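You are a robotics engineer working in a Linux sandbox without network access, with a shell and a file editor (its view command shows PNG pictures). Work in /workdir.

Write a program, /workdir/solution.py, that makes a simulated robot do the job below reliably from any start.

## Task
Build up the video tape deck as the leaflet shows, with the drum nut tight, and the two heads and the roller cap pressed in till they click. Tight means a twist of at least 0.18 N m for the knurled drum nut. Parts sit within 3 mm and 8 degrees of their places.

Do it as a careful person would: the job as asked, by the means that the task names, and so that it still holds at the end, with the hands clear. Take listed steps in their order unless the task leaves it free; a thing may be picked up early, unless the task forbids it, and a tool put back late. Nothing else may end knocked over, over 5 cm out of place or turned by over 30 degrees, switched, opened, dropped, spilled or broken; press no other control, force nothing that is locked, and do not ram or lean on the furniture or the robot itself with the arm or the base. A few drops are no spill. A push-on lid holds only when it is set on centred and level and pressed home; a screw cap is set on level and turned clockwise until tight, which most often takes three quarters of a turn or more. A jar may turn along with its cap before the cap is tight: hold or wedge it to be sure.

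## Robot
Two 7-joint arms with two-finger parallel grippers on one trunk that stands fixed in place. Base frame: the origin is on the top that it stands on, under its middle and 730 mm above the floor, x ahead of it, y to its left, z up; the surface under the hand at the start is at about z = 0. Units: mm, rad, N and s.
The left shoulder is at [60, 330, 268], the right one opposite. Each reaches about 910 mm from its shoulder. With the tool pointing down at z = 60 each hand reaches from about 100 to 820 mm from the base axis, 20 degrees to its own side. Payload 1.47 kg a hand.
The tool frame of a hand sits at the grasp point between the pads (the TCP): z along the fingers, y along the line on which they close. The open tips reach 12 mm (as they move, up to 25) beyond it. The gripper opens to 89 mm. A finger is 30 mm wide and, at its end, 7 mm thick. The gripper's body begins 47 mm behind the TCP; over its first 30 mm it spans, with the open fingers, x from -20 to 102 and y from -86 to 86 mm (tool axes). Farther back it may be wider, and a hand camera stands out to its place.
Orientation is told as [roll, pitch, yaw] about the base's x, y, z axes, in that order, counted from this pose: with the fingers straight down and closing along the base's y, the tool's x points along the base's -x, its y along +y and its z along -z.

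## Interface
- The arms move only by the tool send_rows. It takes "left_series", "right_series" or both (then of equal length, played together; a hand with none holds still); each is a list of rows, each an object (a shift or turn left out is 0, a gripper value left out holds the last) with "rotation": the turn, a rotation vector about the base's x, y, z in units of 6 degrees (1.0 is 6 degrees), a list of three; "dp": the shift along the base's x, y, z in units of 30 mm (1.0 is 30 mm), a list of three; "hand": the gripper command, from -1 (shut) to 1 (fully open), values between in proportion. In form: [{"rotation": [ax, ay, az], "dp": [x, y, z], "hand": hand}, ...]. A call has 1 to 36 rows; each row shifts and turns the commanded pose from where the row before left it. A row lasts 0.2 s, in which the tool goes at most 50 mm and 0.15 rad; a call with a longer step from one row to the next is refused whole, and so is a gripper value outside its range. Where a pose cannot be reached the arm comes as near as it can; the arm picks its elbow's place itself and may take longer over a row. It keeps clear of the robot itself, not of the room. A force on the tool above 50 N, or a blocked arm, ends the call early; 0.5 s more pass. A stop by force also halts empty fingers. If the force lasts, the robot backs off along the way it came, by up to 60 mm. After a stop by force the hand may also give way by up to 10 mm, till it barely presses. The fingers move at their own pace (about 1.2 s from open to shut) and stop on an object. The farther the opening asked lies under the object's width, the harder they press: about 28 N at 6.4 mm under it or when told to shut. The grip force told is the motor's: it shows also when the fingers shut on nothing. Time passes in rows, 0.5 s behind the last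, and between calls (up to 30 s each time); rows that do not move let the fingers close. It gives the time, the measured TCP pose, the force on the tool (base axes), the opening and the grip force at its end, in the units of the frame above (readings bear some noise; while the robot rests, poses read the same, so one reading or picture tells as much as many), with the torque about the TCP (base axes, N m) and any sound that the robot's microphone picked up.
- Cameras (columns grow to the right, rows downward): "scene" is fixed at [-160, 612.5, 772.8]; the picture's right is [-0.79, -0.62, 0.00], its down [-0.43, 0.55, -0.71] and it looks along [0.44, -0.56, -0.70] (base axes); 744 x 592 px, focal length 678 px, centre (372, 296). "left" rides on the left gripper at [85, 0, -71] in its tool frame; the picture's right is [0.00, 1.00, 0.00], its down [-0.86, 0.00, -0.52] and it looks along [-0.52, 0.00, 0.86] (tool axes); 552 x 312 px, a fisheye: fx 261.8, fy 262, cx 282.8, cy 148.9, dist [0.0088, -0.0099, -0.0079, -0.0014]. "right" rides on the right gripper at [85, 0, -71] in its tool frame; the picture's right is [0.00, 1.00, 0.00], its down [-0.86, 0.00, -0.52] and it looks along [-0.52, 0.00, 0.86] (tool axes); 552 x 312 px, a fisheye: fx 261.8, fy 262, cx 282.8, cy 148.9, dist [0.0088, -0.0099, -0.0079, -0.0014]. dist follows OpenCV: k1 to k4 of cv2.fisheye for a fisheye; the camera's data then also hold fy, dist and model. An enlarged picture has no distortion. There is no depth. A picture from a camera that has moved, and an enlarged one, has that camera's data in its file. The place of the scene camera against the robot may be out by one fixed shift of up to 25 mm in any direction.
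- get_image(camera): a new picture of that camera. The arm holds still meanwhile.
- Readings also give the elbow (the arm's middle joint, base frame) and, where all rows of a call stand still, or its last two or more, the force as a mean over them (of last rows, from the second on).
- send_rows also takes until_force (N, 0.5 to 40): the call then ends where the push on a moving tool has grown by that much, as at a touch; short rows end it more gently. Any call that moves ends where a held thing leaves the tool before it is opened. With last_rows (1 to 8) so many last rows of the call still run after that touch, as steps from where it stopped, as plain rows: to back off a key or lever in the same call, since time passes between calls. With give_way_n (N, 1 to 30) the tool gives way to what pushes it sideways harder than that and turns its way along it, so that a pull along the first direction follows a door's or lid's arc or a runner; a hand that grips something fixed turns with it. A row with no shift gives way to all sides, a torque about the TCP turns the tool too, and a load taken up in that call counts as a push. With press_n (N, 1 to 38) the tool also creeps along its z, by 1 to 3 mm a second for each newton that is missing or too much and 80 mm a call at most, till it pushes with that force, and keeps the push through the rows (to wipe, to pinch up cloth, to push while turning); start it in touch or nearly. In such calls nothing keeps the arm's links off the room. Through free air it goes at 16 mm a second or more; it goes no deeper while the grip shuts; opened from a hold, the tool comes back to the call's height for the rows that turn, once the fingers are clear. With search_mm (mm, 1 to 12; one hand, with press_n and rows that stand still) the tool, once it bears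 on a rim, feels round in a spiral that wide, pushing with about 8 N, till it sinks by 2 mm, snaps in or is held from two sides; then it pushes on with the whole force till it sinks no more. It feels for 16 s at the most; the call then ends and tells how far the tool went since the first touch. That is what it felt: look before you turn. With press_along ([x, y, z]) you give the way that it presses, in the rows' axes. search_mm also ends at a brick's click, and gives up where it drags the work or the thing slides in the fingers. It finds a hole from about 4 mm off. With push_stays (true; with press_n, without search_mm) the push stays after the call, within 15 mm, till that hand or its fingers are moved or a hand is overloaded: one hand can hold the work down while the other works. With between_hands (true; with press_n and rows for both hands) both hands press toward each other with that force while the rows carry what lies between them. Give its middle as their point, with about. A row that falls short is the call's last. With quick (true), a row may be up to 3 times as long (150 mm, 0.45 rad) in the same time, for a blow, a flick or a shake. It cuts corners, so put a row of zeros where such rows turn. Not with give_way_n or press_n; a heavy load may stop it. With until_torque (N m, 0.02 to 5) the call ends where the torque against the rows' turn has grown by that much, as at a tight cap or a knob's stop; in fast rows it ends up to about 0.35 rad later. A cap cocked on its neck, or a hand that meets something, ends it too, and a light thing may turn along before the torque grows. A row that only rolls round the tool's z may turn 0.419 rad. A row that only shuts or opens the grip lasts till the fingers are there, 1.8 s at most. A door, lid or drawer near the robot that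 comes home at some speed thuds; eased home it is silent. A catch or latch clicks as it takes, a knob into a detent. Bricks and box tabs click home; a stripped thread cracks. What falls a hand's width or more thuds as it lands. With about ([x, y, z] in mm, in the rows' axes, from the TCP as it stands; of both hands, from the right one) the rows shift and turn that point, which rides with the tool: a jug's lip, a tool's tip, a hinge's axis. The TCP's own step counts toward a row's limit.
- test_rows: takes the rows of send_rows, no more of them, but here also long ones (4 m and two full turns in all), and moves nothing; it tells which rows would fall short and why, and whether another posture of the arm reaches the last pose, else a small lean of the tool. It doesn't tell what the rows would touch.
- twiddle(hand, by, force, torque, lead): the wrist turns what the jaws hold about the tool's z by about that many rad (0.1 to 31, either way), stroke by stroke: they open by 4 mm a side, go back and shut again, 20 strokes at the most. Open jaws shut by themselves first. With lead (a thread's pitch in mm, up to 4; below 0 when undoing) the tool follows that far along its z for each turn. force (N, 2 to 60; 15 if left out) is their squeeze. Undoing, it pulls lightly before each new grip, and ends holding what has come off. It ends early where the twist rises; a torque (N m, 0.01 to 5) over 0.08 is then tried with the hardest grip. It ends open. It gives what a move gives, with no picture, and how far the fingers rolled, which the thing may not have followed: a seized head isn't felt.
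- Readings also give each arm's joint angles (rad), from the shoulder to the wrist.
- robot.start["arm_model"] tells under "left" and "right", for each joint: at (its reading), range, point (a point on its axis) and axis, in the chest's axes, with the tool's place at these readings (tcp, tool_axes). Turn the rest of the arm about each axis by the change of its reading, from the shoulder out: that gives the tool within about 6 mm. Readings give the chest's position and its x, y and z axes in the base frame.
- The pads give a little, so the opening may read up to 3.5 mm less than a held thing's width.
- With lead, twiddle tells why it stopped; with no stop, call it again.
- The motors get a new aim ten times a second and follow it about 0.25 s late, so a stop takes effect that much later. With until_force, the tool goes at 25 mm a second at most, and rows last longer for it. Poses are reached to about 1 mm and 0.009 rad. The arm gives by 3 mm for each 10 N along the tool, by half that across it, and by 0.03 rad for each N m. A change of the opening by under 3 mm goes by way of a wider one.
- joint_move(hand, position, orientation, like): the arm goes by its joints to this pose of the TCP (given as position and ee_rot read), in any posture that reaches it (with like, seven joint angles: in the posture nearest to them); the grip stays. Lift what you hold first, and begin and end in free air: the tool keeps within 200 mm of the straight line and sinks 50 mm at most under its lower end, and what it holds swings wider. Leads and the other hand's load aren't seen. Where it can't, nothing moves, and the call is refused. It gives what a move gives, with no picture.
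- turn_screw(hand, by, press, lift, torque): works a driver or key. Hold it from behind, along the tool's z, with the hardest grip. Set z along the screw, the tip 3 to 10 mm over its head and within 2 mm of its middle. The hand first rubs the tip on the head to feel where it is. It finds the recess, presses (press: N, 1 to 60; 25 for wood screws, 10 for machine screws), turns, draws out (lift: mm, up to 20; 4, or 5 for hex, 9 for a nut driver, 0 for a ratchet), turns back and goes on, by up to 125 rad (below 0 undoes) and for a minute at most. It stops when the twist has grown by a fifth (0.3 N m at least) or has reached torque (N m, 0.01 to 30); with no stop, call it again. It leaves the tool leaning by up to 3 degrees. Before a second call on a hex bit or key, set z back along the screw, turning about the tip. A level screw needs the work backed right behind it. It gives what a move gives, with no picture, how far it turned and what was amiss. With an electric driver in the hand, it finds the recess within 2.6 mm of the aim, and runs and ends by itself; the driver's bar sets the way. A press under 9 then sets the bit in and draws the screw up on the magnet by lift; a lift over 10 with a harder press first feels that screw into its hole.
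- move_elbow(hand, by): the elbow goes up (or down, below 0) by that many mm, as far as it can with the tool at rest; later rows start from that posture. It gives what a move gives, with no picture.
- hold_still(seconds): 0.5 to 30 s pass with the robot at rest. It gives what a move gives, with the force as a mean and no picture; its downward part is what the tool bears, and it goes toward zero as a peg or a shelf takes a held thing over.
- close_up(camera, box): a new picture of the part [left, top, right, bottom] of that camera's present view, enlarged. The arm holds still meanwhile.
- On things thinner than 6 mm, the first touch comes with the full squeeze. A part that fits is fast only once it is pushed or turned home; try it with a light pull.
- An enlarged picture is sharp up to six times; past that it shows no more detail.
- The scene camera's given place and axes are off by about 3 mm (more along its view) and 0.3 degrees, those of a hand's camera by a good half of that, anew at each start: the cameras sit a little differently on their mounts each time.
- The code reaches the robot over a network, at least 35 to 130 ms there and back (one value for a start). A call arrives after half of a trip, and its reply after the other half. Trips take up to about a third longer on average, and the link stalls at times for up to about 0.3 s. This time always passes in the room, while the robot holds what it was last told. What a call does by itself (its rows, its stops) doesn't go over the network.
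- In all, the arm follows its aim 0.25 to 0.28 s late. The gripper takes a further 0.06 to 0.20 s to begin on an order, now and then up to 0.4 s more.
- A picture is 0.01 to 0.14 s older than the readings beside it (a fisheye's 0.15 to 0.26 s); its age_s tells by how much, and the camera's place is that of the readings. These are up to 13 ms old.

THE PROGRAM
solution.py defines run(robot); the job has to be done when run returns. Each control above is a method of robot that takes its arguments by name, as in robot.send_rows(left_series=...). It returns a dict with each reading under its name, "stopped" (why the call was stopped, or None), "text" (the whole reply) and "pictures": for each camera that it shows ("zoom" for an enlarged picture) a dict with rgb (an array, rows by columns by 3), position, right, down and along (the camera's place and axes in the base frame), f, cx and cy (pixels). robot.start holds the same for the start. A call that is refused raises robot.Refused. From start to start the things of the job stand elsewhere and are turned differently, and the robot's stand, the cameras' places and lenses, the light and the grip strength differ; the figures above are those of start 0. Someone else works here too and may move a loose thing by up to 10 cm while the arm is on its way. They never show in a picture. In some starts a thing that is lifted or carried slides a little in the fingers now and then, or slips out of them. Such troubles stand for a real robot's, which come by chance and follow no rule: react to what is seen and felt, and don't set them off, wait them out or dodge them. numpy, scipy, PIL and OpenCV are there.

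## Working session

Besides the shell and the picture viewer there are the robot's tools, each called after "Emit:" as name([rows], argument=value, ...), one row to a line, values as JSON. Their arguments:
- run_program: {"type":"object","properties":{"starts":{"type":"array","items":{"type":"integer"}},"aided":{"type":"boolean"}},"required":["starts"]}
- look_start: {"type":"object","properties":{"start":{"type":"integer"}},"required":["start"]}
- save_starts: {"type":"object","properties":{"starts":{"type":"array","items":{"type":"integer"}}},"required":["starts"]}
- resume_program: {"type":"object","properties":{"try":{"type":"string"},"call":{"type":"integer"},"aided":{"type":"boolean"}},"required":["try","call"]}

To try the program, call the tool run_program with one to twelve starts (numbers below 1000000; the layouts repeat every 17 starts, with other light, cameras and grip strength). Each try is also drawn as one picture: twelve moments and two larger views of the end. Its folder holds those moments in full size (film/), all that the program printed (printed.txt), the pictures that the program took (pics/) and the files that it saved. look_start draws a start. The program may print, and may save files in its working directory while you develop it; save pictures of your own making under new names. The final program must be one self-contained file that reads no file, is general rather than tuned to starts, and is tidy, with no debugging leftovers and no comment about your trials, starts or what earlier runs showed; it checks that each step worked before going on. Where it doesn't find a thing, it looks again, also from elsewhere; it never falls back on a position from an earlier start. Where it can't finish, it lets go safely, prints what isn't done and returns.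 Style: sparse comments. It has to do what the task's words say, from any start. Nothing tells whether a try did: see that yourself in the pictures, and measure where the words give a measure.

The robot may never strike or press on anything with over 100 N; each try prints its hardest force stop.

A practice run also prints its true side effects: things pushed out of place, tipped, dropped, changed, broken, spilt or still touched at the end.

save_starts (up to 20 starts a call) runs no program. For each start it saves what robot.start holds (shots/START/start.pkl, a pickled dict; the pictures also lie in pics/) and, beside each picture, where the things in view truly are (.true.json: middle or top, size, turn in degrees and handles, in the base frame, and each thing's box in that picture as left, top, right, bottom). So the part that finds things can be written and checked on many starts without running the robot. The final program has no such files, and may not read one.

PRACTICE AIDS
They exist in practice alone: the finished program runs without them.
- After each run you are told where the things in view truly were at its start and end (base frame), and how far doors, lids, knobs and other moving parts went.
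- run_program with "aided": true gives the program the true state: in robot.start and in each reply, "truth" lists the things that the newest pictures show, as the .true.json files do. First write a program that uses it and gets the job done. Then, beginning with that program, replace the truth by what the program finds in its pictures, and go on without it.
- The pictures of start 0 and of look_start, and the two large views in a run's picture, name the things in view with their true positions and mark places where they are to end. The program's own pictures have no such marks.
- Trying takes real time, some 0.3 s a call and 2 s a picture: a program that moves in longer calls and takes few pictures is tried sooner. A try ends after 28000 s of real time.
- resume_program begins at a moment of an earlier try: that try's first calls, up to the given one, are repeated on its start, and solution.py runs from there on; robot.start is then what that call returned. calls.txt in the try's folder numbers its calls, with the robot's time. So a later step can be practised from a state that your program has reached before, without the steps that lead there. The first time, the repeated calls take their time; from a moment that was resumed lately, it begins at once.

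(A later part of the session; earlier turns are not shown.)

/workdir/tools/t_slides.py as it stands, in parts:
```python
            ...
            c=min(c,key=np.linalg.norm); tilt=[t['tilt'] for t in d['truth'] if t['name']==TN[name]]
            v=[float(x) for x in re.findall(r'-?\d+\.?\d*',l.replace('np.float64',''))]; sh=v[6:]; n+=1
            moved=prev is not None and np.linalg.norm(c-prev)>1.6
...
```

```bash
cd /workdir; awk '/>> take lower drum/{f=1} f; /FLIPPED head drum/{exit}' runs/031_start134/log.txt | grep -v "^  #" | sed 's/np.float64//g; s/  */ /g' | cut -c1-200 | head -80; grep -c leant runs/031_*/log.txt
```

```text
>> take lower drum
>> place lower drum
 REFUSED joint_move {'hand': 'left', 'position': [403.96, -62.26, 187.82]} it found no way there; nothing moved
 held [-0.0, 0.4, 0.9] [[-0.0, 0.4, 0.9]] [0.43 0.34 0.32 0.1 0.1 0.11 0.09 0.1 ]
 deck [-0.23, 0.15, 0.0, 0.0, 0.0, -0.46] 0.54 523 [-0.27, 0.15, 0.0, 0.0, 0.0, -0.52] 0.54
 held [-0.0, 0.1, 0.6] [[-0.0, 0.1, 0.6]] [0.45 0.36 0.21 0.09 0.1 0.11 0.11 0.09]
 deck [-0.02, -0.08, 0.0, 0.0, 0.0, -0.07] 0.49 329 [-0.02, -0.08, 0.0, 0.0, 0.0, -0.09] 0.49
 in (0, 0) height 46.5 of 43.0 [-0.25 -0.36]
 held [-0.0, 0.0, 0.2] [[-0.0, 0.1, 0.1]] [0.46 0.37 0.32 0.08 0.11 0.11 0.11 0.12]
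 deck [0.1, -0.09, 0.0, 0.0, 0.0, 0.01] 0.49 324 [0.1, -0.09, 0.0, 0.0, 0.0, 0.01] 0.49
 in (0, 0) height 46.3 of 43.0 [0.08 0.16]
 held [-0.0, 0.0, 0.1] [[-0.0, 0.0, 0.1]] [0.46 0.37 0.33 0.09 0.1 0.1 0.12 0.13]
 deck [-0.27, 0.22, 0.0, 0.0, 0.0, -0.02] 0.48 328 [-0.29, 0.23, 0.0, 0.0, 0.0, -0.04] 0.48
 in (0.8, 0) height 46.2 of 43.0 [-0.62 0.28]
 held [-0.0, 0.0, 0.1] [[-0.0, 0.0, 0.1]] [0.46 0.37 0.3 0.09 0.12 0.11 0.13 0.13]
 deck [0.19, -0.15, 0.0, 0.0, 0.0, 0.09] 0.49 326 [0.25, -0.14, 0.0, 0.0, 0.0, 0.11] 0.49
 in (-0.8, 0) height 46.3 of 43.0 [ 1.27 -0.16]
 held [-0.0, -0.0, 0.0] [[-0.0, 0.0, -0.0]] [0.47 0.37 0.3 0.09 0.11 0.11 0.12 0.13]
 deck [0.09, 0.04, 0.0, 0.0, 0.0, 0.01] 0.48 329 [0.09, 0.05, 0.0, 0.0, 0.0, 0.01] 0.48
 in (0, 0.7) height 46.2 of 43.0 [-0.19 -0.62]
 held [-0.0, 0.0, 0.0] [[-0.0, 0.1, 0.0]] [0.47 0.38 0.32 0.09 0.11 0.11 0.13 0.13]
 deck [0.09, -0.11, 0.0, 0.0, 0.0, 0.0] 0.49 321 [0.09, -0.11, 0.0, 0.0, 0.0, -0.0] 0.49
 in (0, -0.7) height 46.4 of 43.0 [-0. 0.89]
 held [-0.0, 0.0, -0.0] [[-0.0, 0.0, -0.0]] [0.47 0.37 0.3 0.09 0.11 0.11 0.12 0.13]
 deck [0.06, -0.05, 0.0, 0.0, 0.0, 0.01] 0.49 324 [0.06, -0.05, 0.0, 0.0, 0.0, 0.01] 0.49
 in (1.6, 0) height 46.5 of 43.0 [-1.55 -0.16]
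 held [-0.0, 0.0, -0.0] [[-0.0, 0.0, -0.0]] [0.47 0.38 0.3 0.09 0.11 0.1 0.12 0.13]
 deck [-0.31, 0.06, 0.0, 0.0, 0.0, 0.03] 0.48 328 [-0.32, 0.07, 0.0, 0.0, 0.0, 0.03] 0.48
 in (-1.6, 0) height 44.8 of 43.0 [ 2.08 -0.52]
PRINT lower drum: it does not go on
>> back_off
>> place lower drum
 held [-0.0, 0.0, -0.4] [[-0.0, 0.1, -0.4]] [0.51 0.41 0.41 0.07 0.08 0.08 0.11 0.11]
 deck [0.11, 0.06, 0.0, 0.0, 0.0, 0.03] 0.54 496 [0.12, 0.06, 0.0, 0.0, 0.0, 0.03] 0.54
 held [-0.0, 0.0, -0.1] [[-0.0, 0.0, -0.1]] [0.51 0.41 0.39 0.08 0.1 0.09 0.11 0.1 ]
 deck [0.31, 0.14, 0.0, 0.0, 0.0, -0.0] 0.47 360 [0.31, 0.16, 0.0, 0.0, 0.0, -0.01] 0.47
 in (0, 0) height 46.2 of 43.0 [-0.16 -0.09]
 held [-0.0, 0.0, 0.0] [[-0.0, 0.1, 0.0]] [0.52 0.41 0.41 0.07 0.1 0.1 0.11 0.08]
 deck [-0.07, -0.08, 0.0, 0.0, 0.0, 0.0] 0.47 360 [-0.07, -0.09, 0.0, 0.0, 0.0, -0.0] 0.47
 in (0, 0) height 46.4 of 43.0 [-0.09 -0.22]
 held [-0.0, 0.0, 0.0] [[-0.0, 0.1, 0.0]] [0.51 0.41 0.41 0.07 0.09 0.09 0.11 0.09]
 deck [0.1, -0.16, 0.0, 0.0, 0.0, 0.01] 0.46 357 [0.1, -0.16, 0.0, 0.0, 0.0, 0.01] 0.46
 in (0.8, 0) height 46.2 of 43.0 [-0.55 0.57]
 held [-0.0, 0.0, -0.0] [[-0.0, 0.0, -0.0]] [0.52 0.41 0.4 0.07 0.09 0.09 0.11 0.08]
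 deck [-0.09, 0.05, 0.0, 0.0, 0.0, -0.09] 0.48 365 [-0.13, 0.05, 0.0, 0.0, 0.0, -0.11] 0.48
 in (-0.8, 0) height 45.3 of 43.0 [ 1.32 -0.18]
 held [-0.0, 0.0, 0.1] [[-0.0, 0.0, 0.0]] [0.51 0.41 0.4 0.07 0.09 0.09 0.12 0.11]
 deck [0.11, -0.06, 0.0, 0.0, 0.0, 0.07] 0.47 360 [0.11, -0.05, 0.0, 0.0, 0.0, 0.08] 0.47
 in (0, 0.7) height 45.1 of 43.0 [ 1.21 -1.31]
 held [-0.0, 0.0, -0.0] [[-0.0, 0.0, -0.0]] [0.52 0.41 0.41 0.07 0.1 0.09 0.11 0.08]
 deck [0.04, 0.2, 0.0, 0.0, 0.0, 0.01] 0.47 363 [0.03, 0.21, 0.0, 0.0, 0.0, 0.01] 0.47
 in (0, -0.7) height 46.1 of 43.0 [0.89 0.82]
 held [-0.0, 0.0, -0.0] [[-0.0, 0.0, -0.0]] [0.52 0.42 0.41 0.08 0.1 0.1 0.11 0.08]
 deck [-0.08, -0.25, 0.0, 0.0, 0.0, 0.02] 0.48 362 [-0.09, -0.26, 0.0, 0.0, 0.0, 0.0] 0.48
 in (1.6, 0) height 46.1 of 43.0 [-1.58 0.45]
 held [-0.0, -0.0, -0.0] [[-0.0, 0.0, -0.0]] [0.52 0.42 0.4 0.07 0.09 0.09 0.11 0.08]
 deck [-0.13, 0.14, 0.0, 0.0, 0.0, -0.0] 0.48 363 [-0.15, 0.15, 0.0, 0.0, 0.0, -0.01] 0.48
 in (-1.6, 0) height 35.6 of 43.0 [ 2.39 -1.26]
 push 4 height 31.9 False
 push 7 height 20.2 False
 push 7 height 10.6 False
>> confirm lower drum
 seat [0.02, 0.08, 0.38, 0.07, 0.49, -0.0] share 0.64 edges 1.12
>> press_on lower drum
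 pressed False 0.060000000000002274
 seat [-0.04, -0.1, 0.32, 0.26, 0.19, 0.0] share 0.54 edges 1.06
>> inspect head drum
 pin 1 1 [504.32 259.76 17.04] lean 0 share 0.93 edges 0.85
 pin 2 1 [504.42 259.84 17.08] lean 0 share 0.86 edges 0.82
 plan left flip ('18.2', 'pitch 75', array([15.09, 0. , 26.87]), (58.0)) 3s
 plan right flip ('20.4', 'pitch 75', array([15.09, 0. , 26.87]), (58.0)) 3s
>> take head drum
PRINT FLIPPED head drum
runs/031_start134/log.txt:0
runs/031_start135/log.txt:0
runs/031_start210/log.txt:1
runs/031_start229/log.txt:0
runs/031_start284/log.txt:0
runs/031_start296/log.txt:0
```

```bash
cd /workdir && ls && wc -l src/*.py dev/*.py && cat tools/build.sh
```

```text
__pycache__
dev
out
pics
runs
shots
solution.py
src
src_v19
src_v23
start0
tools
    84 src/a_head.py
   265 src/b_shape.py
   121 src/c_model.py
   271 src/d_arm.py
   232 src/e_hand.py
   122 src/f_room.py
   159 src/g_find.py
   219 src/h_cell.py
   210 src/i_grasp.py
   431 src/j_job.py
    27 dev/base0.py
    51 dev/dev_explore.py
    71 dev/kin0.py
    79 dev/x_cell0.py
    34 dev/y_body.py
    35 dev/y_data.py
    27 dev/y_exp1.py
    19 dev/y_exp2.py
    90 dev/y_exp3.py
    12 dev/z_fault.py
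    31 dev/z_flip.py
    73 dev/z_log.py
    22 dev/z_probe.py
  2685 total
#!/bin/bash
# build.sh files... : sources + given dev files -> solution.py
cd /workdir; cat src/*.py "$@" > solution.py; python3 -m py_compile solution.py
```

```bash
cd /workdir && cat src/j_job.py
```

```text
# ---------------------------------------------------------------- the job

NUDGES = (0, 0), (0, 0), (.8, 0), (-.8, 0), (0, .7), (0, -.7), (1.6, 0), (-1.6, 0)
NUT_PITCH, NUT_TORQUES = 1.25, (.27, .22, .2)
FALLBACKS = {'seat': ['seat', 'seat', 'stand'], 'turn': ['turn', 'seat', 'stand'], 'stand': ['stand', 'move'],
             'lay': ['lay', 'move'], 'move': ['move']}


class Job(Cell):
    """Takes the parts to the deck one by one."""

    def __init__(self, robot):
        super().__init__(robot)
        self.errands = []

    def build(self):
        self.draw_in()
        for _ in range(3):
            for part in self.parts:
                if not part.fitted:
                    self.fit_part(part)
            if self.check_deck():
                return

    def fit_part(self, part):
        for _ in range(16):
            self.play = 1.
            try:
                if self.holding():
                    self.run_errand(part)
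                else:
                    self.pick(part)
                if part.fitted:
                    return
            except (Trouble, self.robot.Refused) as trouble:
                print(f'{part.name}: {trouble}')
                self.back_off()
        raise DeadEnd(f'the {part.name} could not be fitted')

    def run_errand(self, part):
        errand = self.errands.pop(0) if self.errands else 'back'
        if errand == 'seat':
            self.place(part)
        elif errand != 'turn':
            self.set_down(part, errand)
        elif self.screw(part, NUT_STROKES[-1]):
            self.leave(part, self.hand.width + 10, True)
        else:
            self.hand.rise()

    def finish(self):
        """Puts down what is still held, and takes the hands clear."""
        for step in (self.put_back, self.put_straight_down, self.park_both):
            try:
                step()
            except (Trouble, self.robot.Refused) as trouble:
                print(trouble)
                self.back_off()

    def put_back(self):
        if self.holding():
            self.set_down(self.hand.part, 'back')

    def put_straight_down(self):
        hand = self.hand
        if self.holding():
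            hand.glide(shifted(hand.aim, -UP * hand.aim[2, 3]), 5, until_force=3)
            self.let_go(hand.width + 10)
            hand.rise()

    def holding(self):
        hand = self.hand
        if hand.part and abs(hand.width + 1.5 - hand.hold.width) > 4.5:
            hand.part.lose(hand.tool[:3, 3])
            hand.part = None
        return hand.part is not None

    def check_grip(self):
        if not self.holding():
            raise Trouble('it is not between the fingers')

    def back_off(self):
        """Gets the hand back into free air after a mishap, with its part if that comes along easily."""
        hand = self.hand
        self.command('hold_still', seconds=1.5)
        for attempt in range(3):
            if not self.holding() and hand.read('finger_force') > 5:
                hand.grip(min(hand.width + 10, 89))
            try:
                return hand.rise()
            except Trouble:
                if self.holding() and attempt:
                    self.let_go(hand.width + 10)

    def let_go(self, opening):
        hand = self.hand
        hand.part.T, hand.part = hand.tool @ hand.held, None
        hand.grip(opening)

    def find(self, part):
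        """Finds the loose part and gives close pictures of it."""
        for attempt in range(-1, 19):
            if part.T is None and attempt >= 0:
                self.search(part, attempt)
            for hand in self.hands_for(part.middle()) if part.T is not None else ():
                try:
                    self.use(hand)
                    views = self.inspect(part)
                except Trouble:
                    continue
                if views:
                    return views
                break
            else:
                part.T = None
        raise DeadEnd(f'the {part.name} is not found')

    def find_on_post(self, part):
        """Gives a picture of the part if it has stayed on its post or in its socket after a mishap."""
        if part.offered:
            view = self.view_seat(part)
            error = self.seat_error(part, view)
            if error is not None:
                part.T = shifted(self.room.deck @ part.seat, UP * max(error, 0))
                return [view]
        part.offered = False

    def pick(self, part):
        """Takes the part up with the hand and hold that serve best."""
        views = self.find_on_post(part) or self.find(part)
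        if self.on_seat(part):
            return self.confirm(part, False)
        cost, choice = self.choose_grip(part)
        if cost > 28 + 6 * part.moves:
            self.play = .25
            cost, choice = self.choose_grip(part)
        if not choice:
            raise Trouble('there is no way to grip it')
        errand, hand, plan = choice
        self.errands = list(FALLBACKS[errand])
        self.use(hand)
        self.take(part, views, *plan)
        if errand != 'turn':
            hand.rise()
            self.check_grip()
            part.offered = False

    def choose_grip(self, part):
        hands = self.hands_for(part.middle())
        choices = [(cost + 1.5 * k, errand, hand) for errand, cost in errands(part) for k, hand in enumerate(hands)]
        best = np.inf, None
        for extra, errand, hand in sorted(choices, key=lambda choice: choice[0]):
            if best[0] > extra + 6:
                cost, *plan = plan_grip(self, self.use(hand), part, errand)
                best = min(best, (cost + extra, (errand, hand, plan)), key=lambda choice: choice[0])
        return best

    def on_seat(self, part):
        off = part.middle() - part.middle(self.room.deck @ part.seat)
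        return not part.screws and np.hypot(*off[:2]) < 2 and off[2] < 4 and min(lean(part.T), np.pi - lean(part.T)) < .1

    def take(self, part, views, reach, options):
        hand, hold = self.hand, reach.hold
        hand.grip(hold.width + WIDE)
        part.failed_grips.append((hand, reach.grips[min(options, key=lambda option: option[0])[1]]))
        k = hand.travel(options)
        part.T, part.failed_grips[-1] = reach.poses[k], (hand, reach.grips[k])
        if reach.openings[k] < hold.width + WIDE:
            hand.grip(reach.openings[k])
        hand.creep(before(part.T @ hold.T, hold))
        view = hand.look(part.middle(), 3 * part.bulk + 30)
        flat = laid_flat(part, part.T, self.room)[1] < .01
        slack = [1, 1, .05, .001, .001, .001 if part.round else .03] if flat else [1, 1, 1, .03, .03, .03]
        if support(part.shape, fit(part.shape, part.T, [view], slack), [view]) < .55 * support(part.shape, part.T, views):
            raise Trouble('it is no longer where it was')
        part.T = fit(part.shape, part.T, views + [view], slack, (.8, .6, .45, .3, .3))
        hand.settle(before(part.T @ hold.T, hold), 1)
        part.handled = True
        hand.creep(part.T @ hold.T)
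        hand.grip(0)
        if abs(hand.width + 1.5 - hold.width) > 4.5:
            part.misread.append(part.T)
            raise Trouble('the fingers did not get hold of it')
        off = apply(inverse(hand.tool), part.middle()) - part.middle(inverse(hold.T))
        hand.part, hand.hold, hand.held = part, hold, shifted(inverse(hold.T), off * [1, 0, 1])
        part.not_at, part.misread, part.failed_grips = [], [], part.failed_grips[:-1]

    def carry(self, part, goals, costs, sweeps=(0.,)):
        """Brings the held part over one of these poses; gives its number, the opening to let go with, and the sweep."""
        hand, solids = self.hand, self.obstacles(part)
        hold = Hold(part, inverse(hand.held), hand.hold.width, 0, 0)
        choices = []
        for extra, sweep in enumerate(sweeps if len(goals) else ()):
            reach = Reach(hand, part, hold, goals, costs, solids, sweep, 6)
            options = reach.options(True, hand.toll())
            if options:
                choices.append((with_toll(options, hand.toll())[0][0] + 4 * extra, reach, options))
        if not choices:
            raise Trouble('there is no way to put it down as it is held')
        _, reach, options = min(choices, key=lambda choice: choice[0])
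        k = hand.travel(options)
        self.check_grip()
        return k, reach.openings[k], reach.sweep

    def see_held(self, view):
        """Corrects the part's pose in the hand, as it may have slid down along the pads; tells whether it is seen."""
        hand = self.hand
        part, tool = hand.part, hand.tool
        across = tool[:3, 1]
        ahead = unit(np.cross(across, UP))
        axes = np.c_[ahead, across, np.cross(ahead, across)]
        poses = [fit(part.shape, shifted(tool @ hand.held, -slide * axes[:, 2]), [view], [.15, .05, 2, .002, .015, .002],
                     (1.5, 1.1, .8, .6, .45, .3, .3), axes) for slide in range(0, 15, 2)]
        shares = [support(part.shape, T, [view]) * (.8 if k else 1) for k, T in enumerate(poses)]
        log('   held', rel(hand.held, inverse(tool) @ poses[0], 1), [rel(hand.held, inverse(tool) @ poses[1 + np.argmax(shares[1:])], 1)], np.array(shares))  # DEV
        seen = max(shares) > .35 * part.crisp
        if seen:
            hand.held = inverse(tool) @ poses[np.argmax(shares)]
        view.covers.append((part.shape, tool @ hand.held))
        return seen

    def see_deck(self, view):
        """Corrects the deck's pose, and tells whether the picture bears it out."""
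        room = self.room
        stayed = fit_flat(room.assembly, room.deck, [view], (1.5, 1.1, .8, .6, .45, .3, .3), .6)
        moved = fit_flat(room.assembly, room.deck, [view])
        (share, count), (moved_share, _) = (edge_support(room.assembly, T, view) for T in (stayed, moved))
        log('   deck', rel(room.deck, stayed), '%.2f %d' % (share, count), rel(room.deck, moved), '%.2f' % moved_share)  # DEV
        if count < 40:
            return True
        if max(share, moved_share) < .36:
            return False
        room.deck = moved if moved_share > share + .06 else stayed
        return True

    def sight(self, part):
        """Looks at the held part and the deck under it."""
        hand = self.hand
        view = hand.look((apply(hand.tool @ hand.held, [0, 0, 0]) + apply(self.room.deck, part.seat[:3, 3])) / 2,
                         170 if self.height(part) < part.entry + 10 else 220)
        self.check_grip()
        if not self.see_held(view):
            raise Trouble('it is not seen in the hand')
        return self.see_deck(view)

    def place(self, part):
        for _ in range(3):
            k, opening, sweep = self.carry(part, *goals_for(self, part, 'seat'), NUT_STROKES if part.screws else (0.,))
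            if self.sight(part):
                break
            self.find_deck()
        else:
            raise Trouble('the deck is not seen under it')
        part.offered = True
        self.leave(part, opening, self.thread(part, part.spins[k], sweep))

    def leave(self, part, opening, felt_home):
        self.let_go(opening)
        self.hand.rise()
        self.confirm(part, felt_home)

    def height(self, part):
        """How far the held part is above its seat."""
        return (self.hand.tool @ self.hand.held)[2, 3] - part.seat[2, 3]

    def thread(self, part, spin, sweep):
        """Lowers the held part onto its post or into its socket and takes it home; tells whether that was felt."""
        hand = self.hand

        def over(height):
            return shifted(self.room.deck @ part.seat @ spin @ inverse(hand.held), UP * height)

        for aside in NUDGES:
            hand.creep(over(part.entry + 6))
            if not self.sight(part):
                raise Trouble('the deck is no longer seen under it')
            along = unit(np.cross(hand.tool[:3, 1], UP))
            hand.settle(shifted(over(part.entry + 3), aside[0] * along + aside[1] * np.cross(UP, along)))
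            hand.press(3, 8 + int(part.entry / 3))
            log('   in', aside, 'height %.1f of %.1f' % (self.height(part), part.entry), hand.tool[:2, 3] - over(0)[:2, 3])  # DEV
            self.check_grip()
            if part.screws:
                if self.screw(part, sweep):
                    return True
            elif self.height(part) < part.entry - 1.2:
                home = self.push_home(part)
                if home or self.height(part) < part.entry * .6:
                    return home
            hand.glide(shifted(hand.aim, 3 * UP))
        raise Trouble('it does not go on')

    def push_home(self, part):
        for force in (6, 10, 14, 18) if part.clicks else (4, 7, 7):
            clicked = self.hand.press(force)
            log('   push', force, 'height %.1f' % self.height(part), clicked)  # DEV
            if clicked if part.clicks else self.height(part) < 1.2:
                return True
        return False

    def screw(self, part, sweep):
        """Runs the nut down, stroke by stroke, and tightens it; gives False if a light pull finds it off its thread."""
        hand = self.hand
        first, start = self.height(part), hand.aim[:3, :3]
        centre = apply(self.room.deck, part.seat[:3, 3]) - start @ hand.held[:3, 3]

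        def grip_anew(height):
            hand.grip(hand.hold.width + 8)
            hand.glide(pose(centre + UP * height, start), sweep=.14)
            hand.settle(pose(centre + UP * height, start), .7)
            hand.grip(0)
            self.check_grip()

        for stroke in range(int(10 * 2 * np.pi / sweep)):
            height = max(first - stroke * sweep / (2 * np.pi) * NUT_PITCH, 0)
            if stroke:
                grip_anew(height)
            lower = pose(centre + UP * max(height - sweep / (2 * np.pi) * NUT_PITCH, 0), start)
            stopped = hand.glide(rolled(lower, -sweep), sweep=.07, until_torque=.1)
            if not stroke and not hand.glide(shifted(hand.aim, 8 * UP), 1, until_force=6):
                return False
            if stopped and height < 2.5:
                log('   stop at stroke', stroke, 'height', height)  # DEV
                for torque in NUT_TORQUES:
                    grip_anew(height)
                    stopped = hand.glide(rolled(hand.aim, -min(sweep, 1.2)), sweep=.035, until_torque=torque)
                    log('   tighten', torque, stopped, wrap(heading(hand.tool) - heading(pose(R=start))))  # DEV
                    if stopped:
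                        return True
        raise Trouble('it does not come tight')

    def seat_error(self, part, view):
        """How far above its seat the picture shows the part, or None if it doesn't show it there."""
        seat = self.room.deck @ part.seat
        poses = [fit(part.shape, shifted(seat, UP * z), [view], [.3, .3, 5, .02, .02, .03]) for z in np.arange(0, part.entry + 1, 3.5)]
        shares = [np.divide(*evidence(part, T, view))[0] for T in poses]
        edges = [support(part.shape, T, [view]) / part.crisp for T in poses]
        k = np.argmax((np.maximum(shares, 0) + .3) * edges)
        log('   seat', rel(seat, poses[k]), 'share %.2f edges %.2f' % (shares[k], edges[k]))  # DEV
        return poses[k][2, 3] - seat[2, 3] if edges[k] > (.55 if shares[k] > .3 else .8) else None

    def view_seat(self, part):
        choices = [(230, a * DEG, 58 * DEG, 0) for a in range(0, 360, 20)]
        view = self.view(part.middle(self.room.deck @ part.seat), 170, choices, self.obstacles(part))
        self.see_deck(view)
        return view

    def confirm(self, part, felt_home):
        """Checks that the part is on its seat; unless it was felt to go home, the fingertips press it there."""
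        hand, middle = self.hand, part.middle(self.room.deck @ part.seat)
        for _ in range(3):
            error = self.seat_error(part, hand.look(middle, 140))
            if error is None:
                error = self.seat_error(part, self.view_seat(part))
            if error is None:
                raise Trouble('it is not seen on its seat')
            if felt_home and error < 5:
                return self.set_fitted(part, True)
            if part.screws:
                break
            felt_home = self.press_on(part, max(error, 0) + 2)
        raise Trouble('it does not sit home')

    def set_fitted(self, part, fitted):
        part.fitted, part.T = fitted, self.room.deck @ part.seat
        self.room.assembly = deck_shape(True, [p for p in self.parts if p.fitted])

    def press_on(self, part, height):
        """Presses on the part's top with the fingertips, astride its post if that stands out; tells whether it is home."""
        hand = self.hand
        hand.grip(12 * (part.entry > part.height))
        top = apply(self.room.deck @ part.seat, [0, 0, part.height + height + tip_reach(0)])
        touches = np.array([pose(top, rot_z(heading(self.room.deck) + a * DEG) @ DOWN) for a in range(0, 360, 30)])
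        solids, balls = self.obstacles(part), hand.balls()
        costs = np.maximum(5 - hand_gap(solids, balls, touches), 0)
        paths = np.array([[raised(T, balls), T] for T in touches])
        k = hand.travel(hand.options(paths, costs, solids, balls[balls[:, 3] > 12], hand.toll()))
        hand.creep(shifted(touches[k], 4 * UP))
        hand.press(3, 8)
        clicked = any(hand.press(force) for force in ((10, 16, 22) if part.clicks else (6, 10)))
        home = clicked or hand.tool[2, 3] < top[2] - height + .5
        log('   pressed', clicked, hand.tool[2, 3] - top[2] + height)  # DEV
        hand.glide(shifted(hand.aim, 15 * UP))
        hand.grip(60)
        hand.rise()
        return home

    def check_deck(self):
        """Looks over the built deck; a part that doesn't show on its seat counts as not fitted."""
        room, views = self.room, []
        for azimuth in (0, 120, 240):
            choices = [(290, (azimuth + a) * DEG, e * DEG, abs(a) / 30 + (e - 66) / 12) for a in range(-60, 61, 30) for e in (66, 78, 90)]
            views.append(self.view(apply(room.deck, [0, 0, PLATE + 15]), 300, choices))
        room.deck = fit_flat(room.assembly, room.deck, views)
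        for part in self.parts:
            for view in views:
                view.covers = view.covers[:1] + self.things(part)
            T = fit(part.shape, room.deck @ part.seat, views, [.3, .3, .5, .01, .01, .02], (1, .7, .5, .4))
            log('   final', part.name, '%.2f' % (support(part.shape, T, views) / part.crisp))  # DEV
            if support(part.shape, T, views) < .4 * part.crisp and part.name != 'lower drum':
                self.set_fitted(part, self.seat_error(part, self.view_seat(part)) is not None)
        return all(part.fitted for part in self.parts)

    def set_down(self, part, errand):
        """Puts the held part on a free place, to be gripped anew."""
        hand = self.hand
        goals, costs = goals_for(self, part, errand)
        k, opening, _ = self.carry(part, goals, costs)
        self.see_held(hand.look(part.middle(hand.tool @ hand.held), 3 * part.bulk + 30))
        goal = goals[k] @ inverse(hand.held)
        hand.glide(shifted(goal, 4 * UP), 5, .04, until_force=4)
        if np.linalg.norm((hand.tool - goal)[:3, 3]) > 14:
            raise Trouble('something is in its way')
        hand.press(2, 5)
        hand.glide(shifted(hand.aim, .3 * UP))
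        self.let_go(opening)
        part.moves += 1
        if errand == 'lay' and lean(part.T) < 75 * DEG:
            part.lose(part.middle())
        hand.creep(before(hand.aim, hand.hold))
        hand.rise()


def run(robot):
    job = Job(robot)
    try:
        job.build()
    except (DeadEnd, Trouble, robot.Refused) as trouble:
        print(trouble)
    job.finish()
    missing = [part.name for part in job.parts if not part.fitted]
    print('not done: ' + ', '.join(missing) if missing else 'the deck is built')
```

```bash
cd /workdir && cat src/i_grasp.py
```

```text
# ---------------------------------------------------------------- planning a grip

PAD_HALF = 15.
WIDE, NARROW = 14., 7.
NUT_STROKES = 2., 1.


class Hold:
    """A way to grip a part: the tool's pose in the part's axes, the width between the fingers, and a cost."""

    def __init__(self, part, T, width, pitch, cost):
        self.T, self.width, self.pitch, self.cost = T, width, pitch, cost
        self.depth = tip_reach(width) - apply(inverse(T), part.shape.points)[:, 2].min()


def holds(part, over_end):
    """Ways to grip the part from its top end, or from its bottom end; best first."""
    half, (low, high), end = part.half, part.zone, np.eye(4)
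    floors, contact = [(low, 0), (low + 3, .4)], (low - 3, high)
    if low > 4 and part.radius < 2 * half.max():
        floors, contact = floors + [(3, .6)], (0, high)
    if over_end:
        end, floors, contact = part.flip, [(3, 0), (6, .4)], (0, part.height)
        if part.round:
            radius, z0, z1 = part.shape.rounds[part.shape.rounds[:, 2].argmax(), 2:]
            half, contact = (radius, radius), (part.height - z1, part.height - z0)
    found = []
    for side in range(1 if part.round else 2):
        width, across = 2 * half[1 - side], 0 if part.round else half[side] - 2
        touch = np.array([(x, 0, z) for x in (-across, 0, across) for z in np.linspace(*contact, 40)])
        for pitch in np.arange(-90, 91, 15) * DEG:
            R = rot_y(pitch) @ DOWN
            for offset in (0, -5, 5, -10, 10):
                for floor, cost in floors:
                    tip = np.array([offset, 0, floor + PAD_HALF * abs(np.sin(pitch))])
                    on_pad = (touch - tip) @ R
                    on_pad = touch[(abs(on_pad[:, 0]) < PAD_HALF - 2) & (on_pad[:, 2] < 0) & (on_pad[:, 2] > -35)]
                    length = np.ptp(on_pad[:, 2]) if len(on_pad) else 0
                    if length > 4.5:
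                        T = end @ pose(R=rot_z(side * np.pi / 2)) @ pose(tip - tip_reach(width) * R[:, 2], R)
                        found.append(Hold(part, T, width, pitch, cost + abs(offset) / 8 + max(11 - length, 0) / 3))
    return sorted(found, key=lambda hold: hold.cost)


def pinches(part):
    """Ways to pinch the part from above, across any level direction, just as it lies."""
    axis, found = part.T[:3, 2 if part.round else abs(part.T[2, :3]).argmin()], []
    for yaw in np.arctan2(axis[1], axis[0]) + np.arange(0, 360, 30) * DEG:
        points = apply(part.T, part.shape.points) @ rot_z(yaw)
        across = points[:, 1]
        sides = points[across < across.min() + .1], points[across > across.max() - .1]
        low, high = np.max([side.min(0) for side in sides], 0), np.min([side.max(0) for side in sides], 0)
        width, skew = np.ptp(across), np.hypot(*np.maximum(low - high, 0)[::2])
        touch = pose(R=rot_z(yaw)) @ pose([*(low + high)[:2] / 2, high[2]])
        for pitch, offset, depth in product(np.arange(-44, 45, 22) * DEG, (0, -9, 9), (4, 7, 12)):
            T = inverse(part.T) @ touch @ pose(R=rot_y(pitch) @ DOWN) @ pose((offset, 0, depth - tip_reach(width)))
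            found.append(Hold(part, T, width, pitch, 1 + 10 * skew / width + abs(offset) / 8 + max(8 - depth, 0) / 2))
    return found


class Reach:
    """The ways for a hand to come, with a hold, to a part at one of several poses."""

    def __init__(self, hand, part, hold, poses, costs, solids, sweep=0., leeway=0.):
        self.hand, self.part, self.hold, self.solids, self.sweep, self.leeway = hand, part, hold, solids, sweep, leeway
        self.poses, self.grips = poses, poses @ hold.T
        self.open = hand_balls(hold.width + WIDE)
        self.bulk = self.open[self.open[:, 3] > 12]
        tilt = np.arccos(np.clip(-self.grips[:, 2, 2], -1, 1))
        self.costs = np.where(tilt < 80 * DEG, costs + (tilt / (40 * DEG)) ** 2, np.inf)
        self.openings = np.zeros(len(poses))
        live = np.isfinite(self.costs)
        self.costs[live] += crowding(hand_gap(solids, self.bulk, self.grips[live]))
        live = np.isfinite(self.costs)
        wide, narrow = self.finger_cost(live, WIDE), self.finger_cost(live, NARROW) + 1
        self.costs[live] += np.minimum(wide, narrow)
        self.openings[live] = hold.width + np.where(wide < narrow, WIDE, NARROW)

    def finger_cost(self, which, extra):
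        balls = np.vstack([hand_balls(self.hold.width), hand_balls(self.hold.width + extra)])
        gap = np.min([hand_gap(self.solids, balls[balls[:, 3] < 12], self.grips[which] @ pose((0, 0, -back)))
                      for back in (0, self.hold.depth / 2, self.hold.depth)], 0)
        return np.where(gap > .8 - self.leeway, np.maximum(2.5 - gap, 0) + np.maximum(10 - gap, 0) / 10, np.inf)

    def options(self, loaded, toll):
        """Options for Hand.travel; a loaded hand comes straight down, an empty one along its fingers."""
        if loaded:
            balls = np.vstack([self.open, np.r_[self.part.middle(inverse(self.hold.T)), self.part.bulk]])
            paths = [[raised(grip, balls), grip] for grip in self.grips]
        else:
            paths = [[raised(before(grip, self.hold), self.open), before(grip, self.hold), grip] for grip in self.grips]
        if self.sweep:
            paths = [path + [rolled(path[-1], -self.sweep)] for path in paths]
        return self.hand.options(np.array(paths), self.costs, self.solids, self.bulk, toll)


def before(grip, hold):
    """The tool's pose with the fingertips a little short of the part."""
    return grip @ pose((0, 0, -hold.depth - 10))


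def rolled(T, angle):
    return pose(T[:3, 3], rot_z(angle) @ T[:3, :3])


def twins(part, finely):
    """The poses that the part has to all appearances."""
    T, spins = part.T, part.spins
    if part.round and lean(T) > .02:
        T = pose(T[:3, 3], rot_z(np.arctan2(T[1, 2], T[0, 2])) @ rot_y(lean(T)))
    if part.round and finely:
        spins = np.concatenate([spins @ pose(R=rot_z(a * DEG)) for a in (0, 3.75, 7.5, 11.25)])
    return np.concatenate([T @ spins] + [T @ part.flip @ spins] * part.two_ended)


def free_places(cell, part, near, turns):
    """Poses, and their costs, in which the part could be set down on the table, turned in one of these ways."""
    points = np.array([(x, y, BOARD_TOP + 45) for x in range(170, 540, 20) for y in range(-380, 381, 20)], float)
    solids = cell.obstacles(part)
    solids.add_box((-135, -100, 0), (135, 100, 60), cell.room.deck)
    for other in cell.parts:
        if other is not part and other.T is not None and not other.fitted:
            solids.add_cylinder(*other.middle()[:2], other.bulk, 60)
    costs = np.linalg.norm(points - near, axis=1) / 400 + np.hypot(points[:, 0] - 380, abs(points[:, 1]) - 270) / 120
    usable = np.flatnonzero(solids.distance(points) > max(part.bulk + 15, 40))
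    chosen = []
    for k in usable[np.argsort(costs[usable])]:
        levels = cell.room.levels(points[k], part.bulk + 10)
        if len(chosen) < 8 and len(levels) == 1 and all(np.hypot(*(points[k] - p)[:2]) > 70 for p, _ in chosen):
            chosen.append((np.r_[points[k, :2], levels], costs[k]))
    poses = [part.resting(point, rot_z(a * DEG) @ R) for point, _ in chosen for a in range(0, 360, 30) for R in turns]
    return np.array(poses).reshape(-1, 4, 4), np.repeat([cost for _, cost in chosen], 12 * len(turns))


def errands(part):
    """What a grip can be for, with a cost: the seat, standing the part up, laying it down, or only moving it."""
    if part.screws and part.offered:
        return [('turn', 0)]
    tilt = min(lean(part.T), np.pi - lean(part.T)) if part.two_ended else lean(part.T)
    detour = 4 + 3 * part.moves
    return ([('seat', 0)] * int(tilt < 55 * DEG) + [('stand' if tilt < 115 * DEG else 'lay', detour)]
            + [('move', 2 * detour + 7)] * int(tilt > 10 * DEG))


def goals_for(cell, part, errand):
    """Poses and costs for the end of an errand with the part."""
    if errand == 'seat':
        return cell.room.deck @ part.seat @ part.spins, 0
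    if errand in ('back', 'turn'):
        return part.T[None], 0
    flat = part.height < 1.3 * part.radius  # such a part is best let go on a slant, from which it tips onto its base
    sides = [rot_y(tilt * DEG) @ rot_z(spin * DEG) for tilt in [-90, 90] + [-58, 58] * int(flat) for spin in (0, 90)[:2 - part.round]]
    poses, costs = free_places(cell, part, part.middle(), {'stand': [np.eye(3)], 'move': [part.T[:3, :3]], 'lay': sides}[errand])
    if errand == 'lay' and flat:
        costs = costs + 5 * (poses[:, 2, 2] < .1)
    if errand == 'move':
        costs = costs + 4 * abs(poses[:, 1, 2] + np.sign(poses[:, 1, 3]) * np.hypot(poses[:, 0, 2], poses[:, 1, 2])) / 2
    return poses, costs


def doubts(hand, part, grips):
    """A cost for each of these tool poses that grows with every failed grip like it."""
    cost = np.zeros(len(grips))
    for by, T in part.failed_grips:
        angle = np.arccos(np.clip(((grips[:, :3, :3] * T[:3, :3]).sum((1, 2)) - 1) / 2, -1, 1))
        cost += 4 * (by is hand) * (np.linalg.norm(grips[:, :3, 3] - T[:3, 3], axis=1) < 30) * np.exp(-(angle / .7) ** 2)
    return cost


def paired_options(take, give):
    """Options for taking the part, each costed together with the best way of putting it down from there."""
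    taking = take.options(False, take.hand.toll())
    if not taking or not give:
        return taking
    giving = give.options(True, effort(taking[0][2], True))
    if not giving:
        return []
    if giving[0][0] + effort(taking[0][2], True)(giving[0][2]) > give.costs.min() + 3:
        easiest = give.options(True, lambda q: 0) or giving
        taking, giving = taking + take.options(False, effort(easiest[0][2], True)), giving + easiest
    costs, _, postures = (np.array(column) for column in zip(*giving))
    return [(cost + (costs + effort(q, True)(postures)).min(), k, q) for cost, k, q in taking]


def plan_grip(cell, hand, part, errand):
    """The cost of the best hold with which the hand can run the errand, its Reach for the part, and the options."""
    solids, candidates = cell.obstacles(part), holds(part, errand == 'lay')
    if errand in ('seat', 'turn'):
        candidates = [hold for hold in candidates if abs(hold.pitch) < 35 * DEG and not (part.screws and hold.T[0, 3])]
    candidates = list(product(candidates, [twins(part, cell.play < 1)]))
    if errand == 'move':
        candidates += product(pinches(part), [part.T[None]])
    goals, costs = goals_for(cell, part, errand)
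    sweep = NUT_STROKES[-1] * part.screws
    ranked = []
    for hold, poses in candidates if len(goals) else ():
        take = Reach(hand, part, hold, poses, doubts(hand, part, poses @ hold.T), solids, sweep * (errand == 'turn'))
        if np.isfinite(take.costs).any():
            give = errand not in ('move', 'turn') and Reach(hand, part, hold, goals, costs, solids, sweep * (errand == 'seat'))
            cost = hold.cost + 4 * abs(hold.pitch) * (errand in ('seat', 'turn'))
            ranked.append((cost + take.costs.min() + (give and give.costs.min()), cost, take, give))
    best, tried = (np.inf, None, []), []
    for least, cost, take, give in sorted(ranked, key=lambda entry: entry[0]):
        if best[0] <= least + 3.5:
            break
        tried.append(take.hold.T[:3, :3].round(2).tolist())
        options = paired_options(take, give) if tried.count(tried[-1]) < 3 else []
        if options:
            best = min(best, (cost + with_toll(options, hand.toll())[0][0], take, options), key=lambda plan: plan[0])
    return best
```

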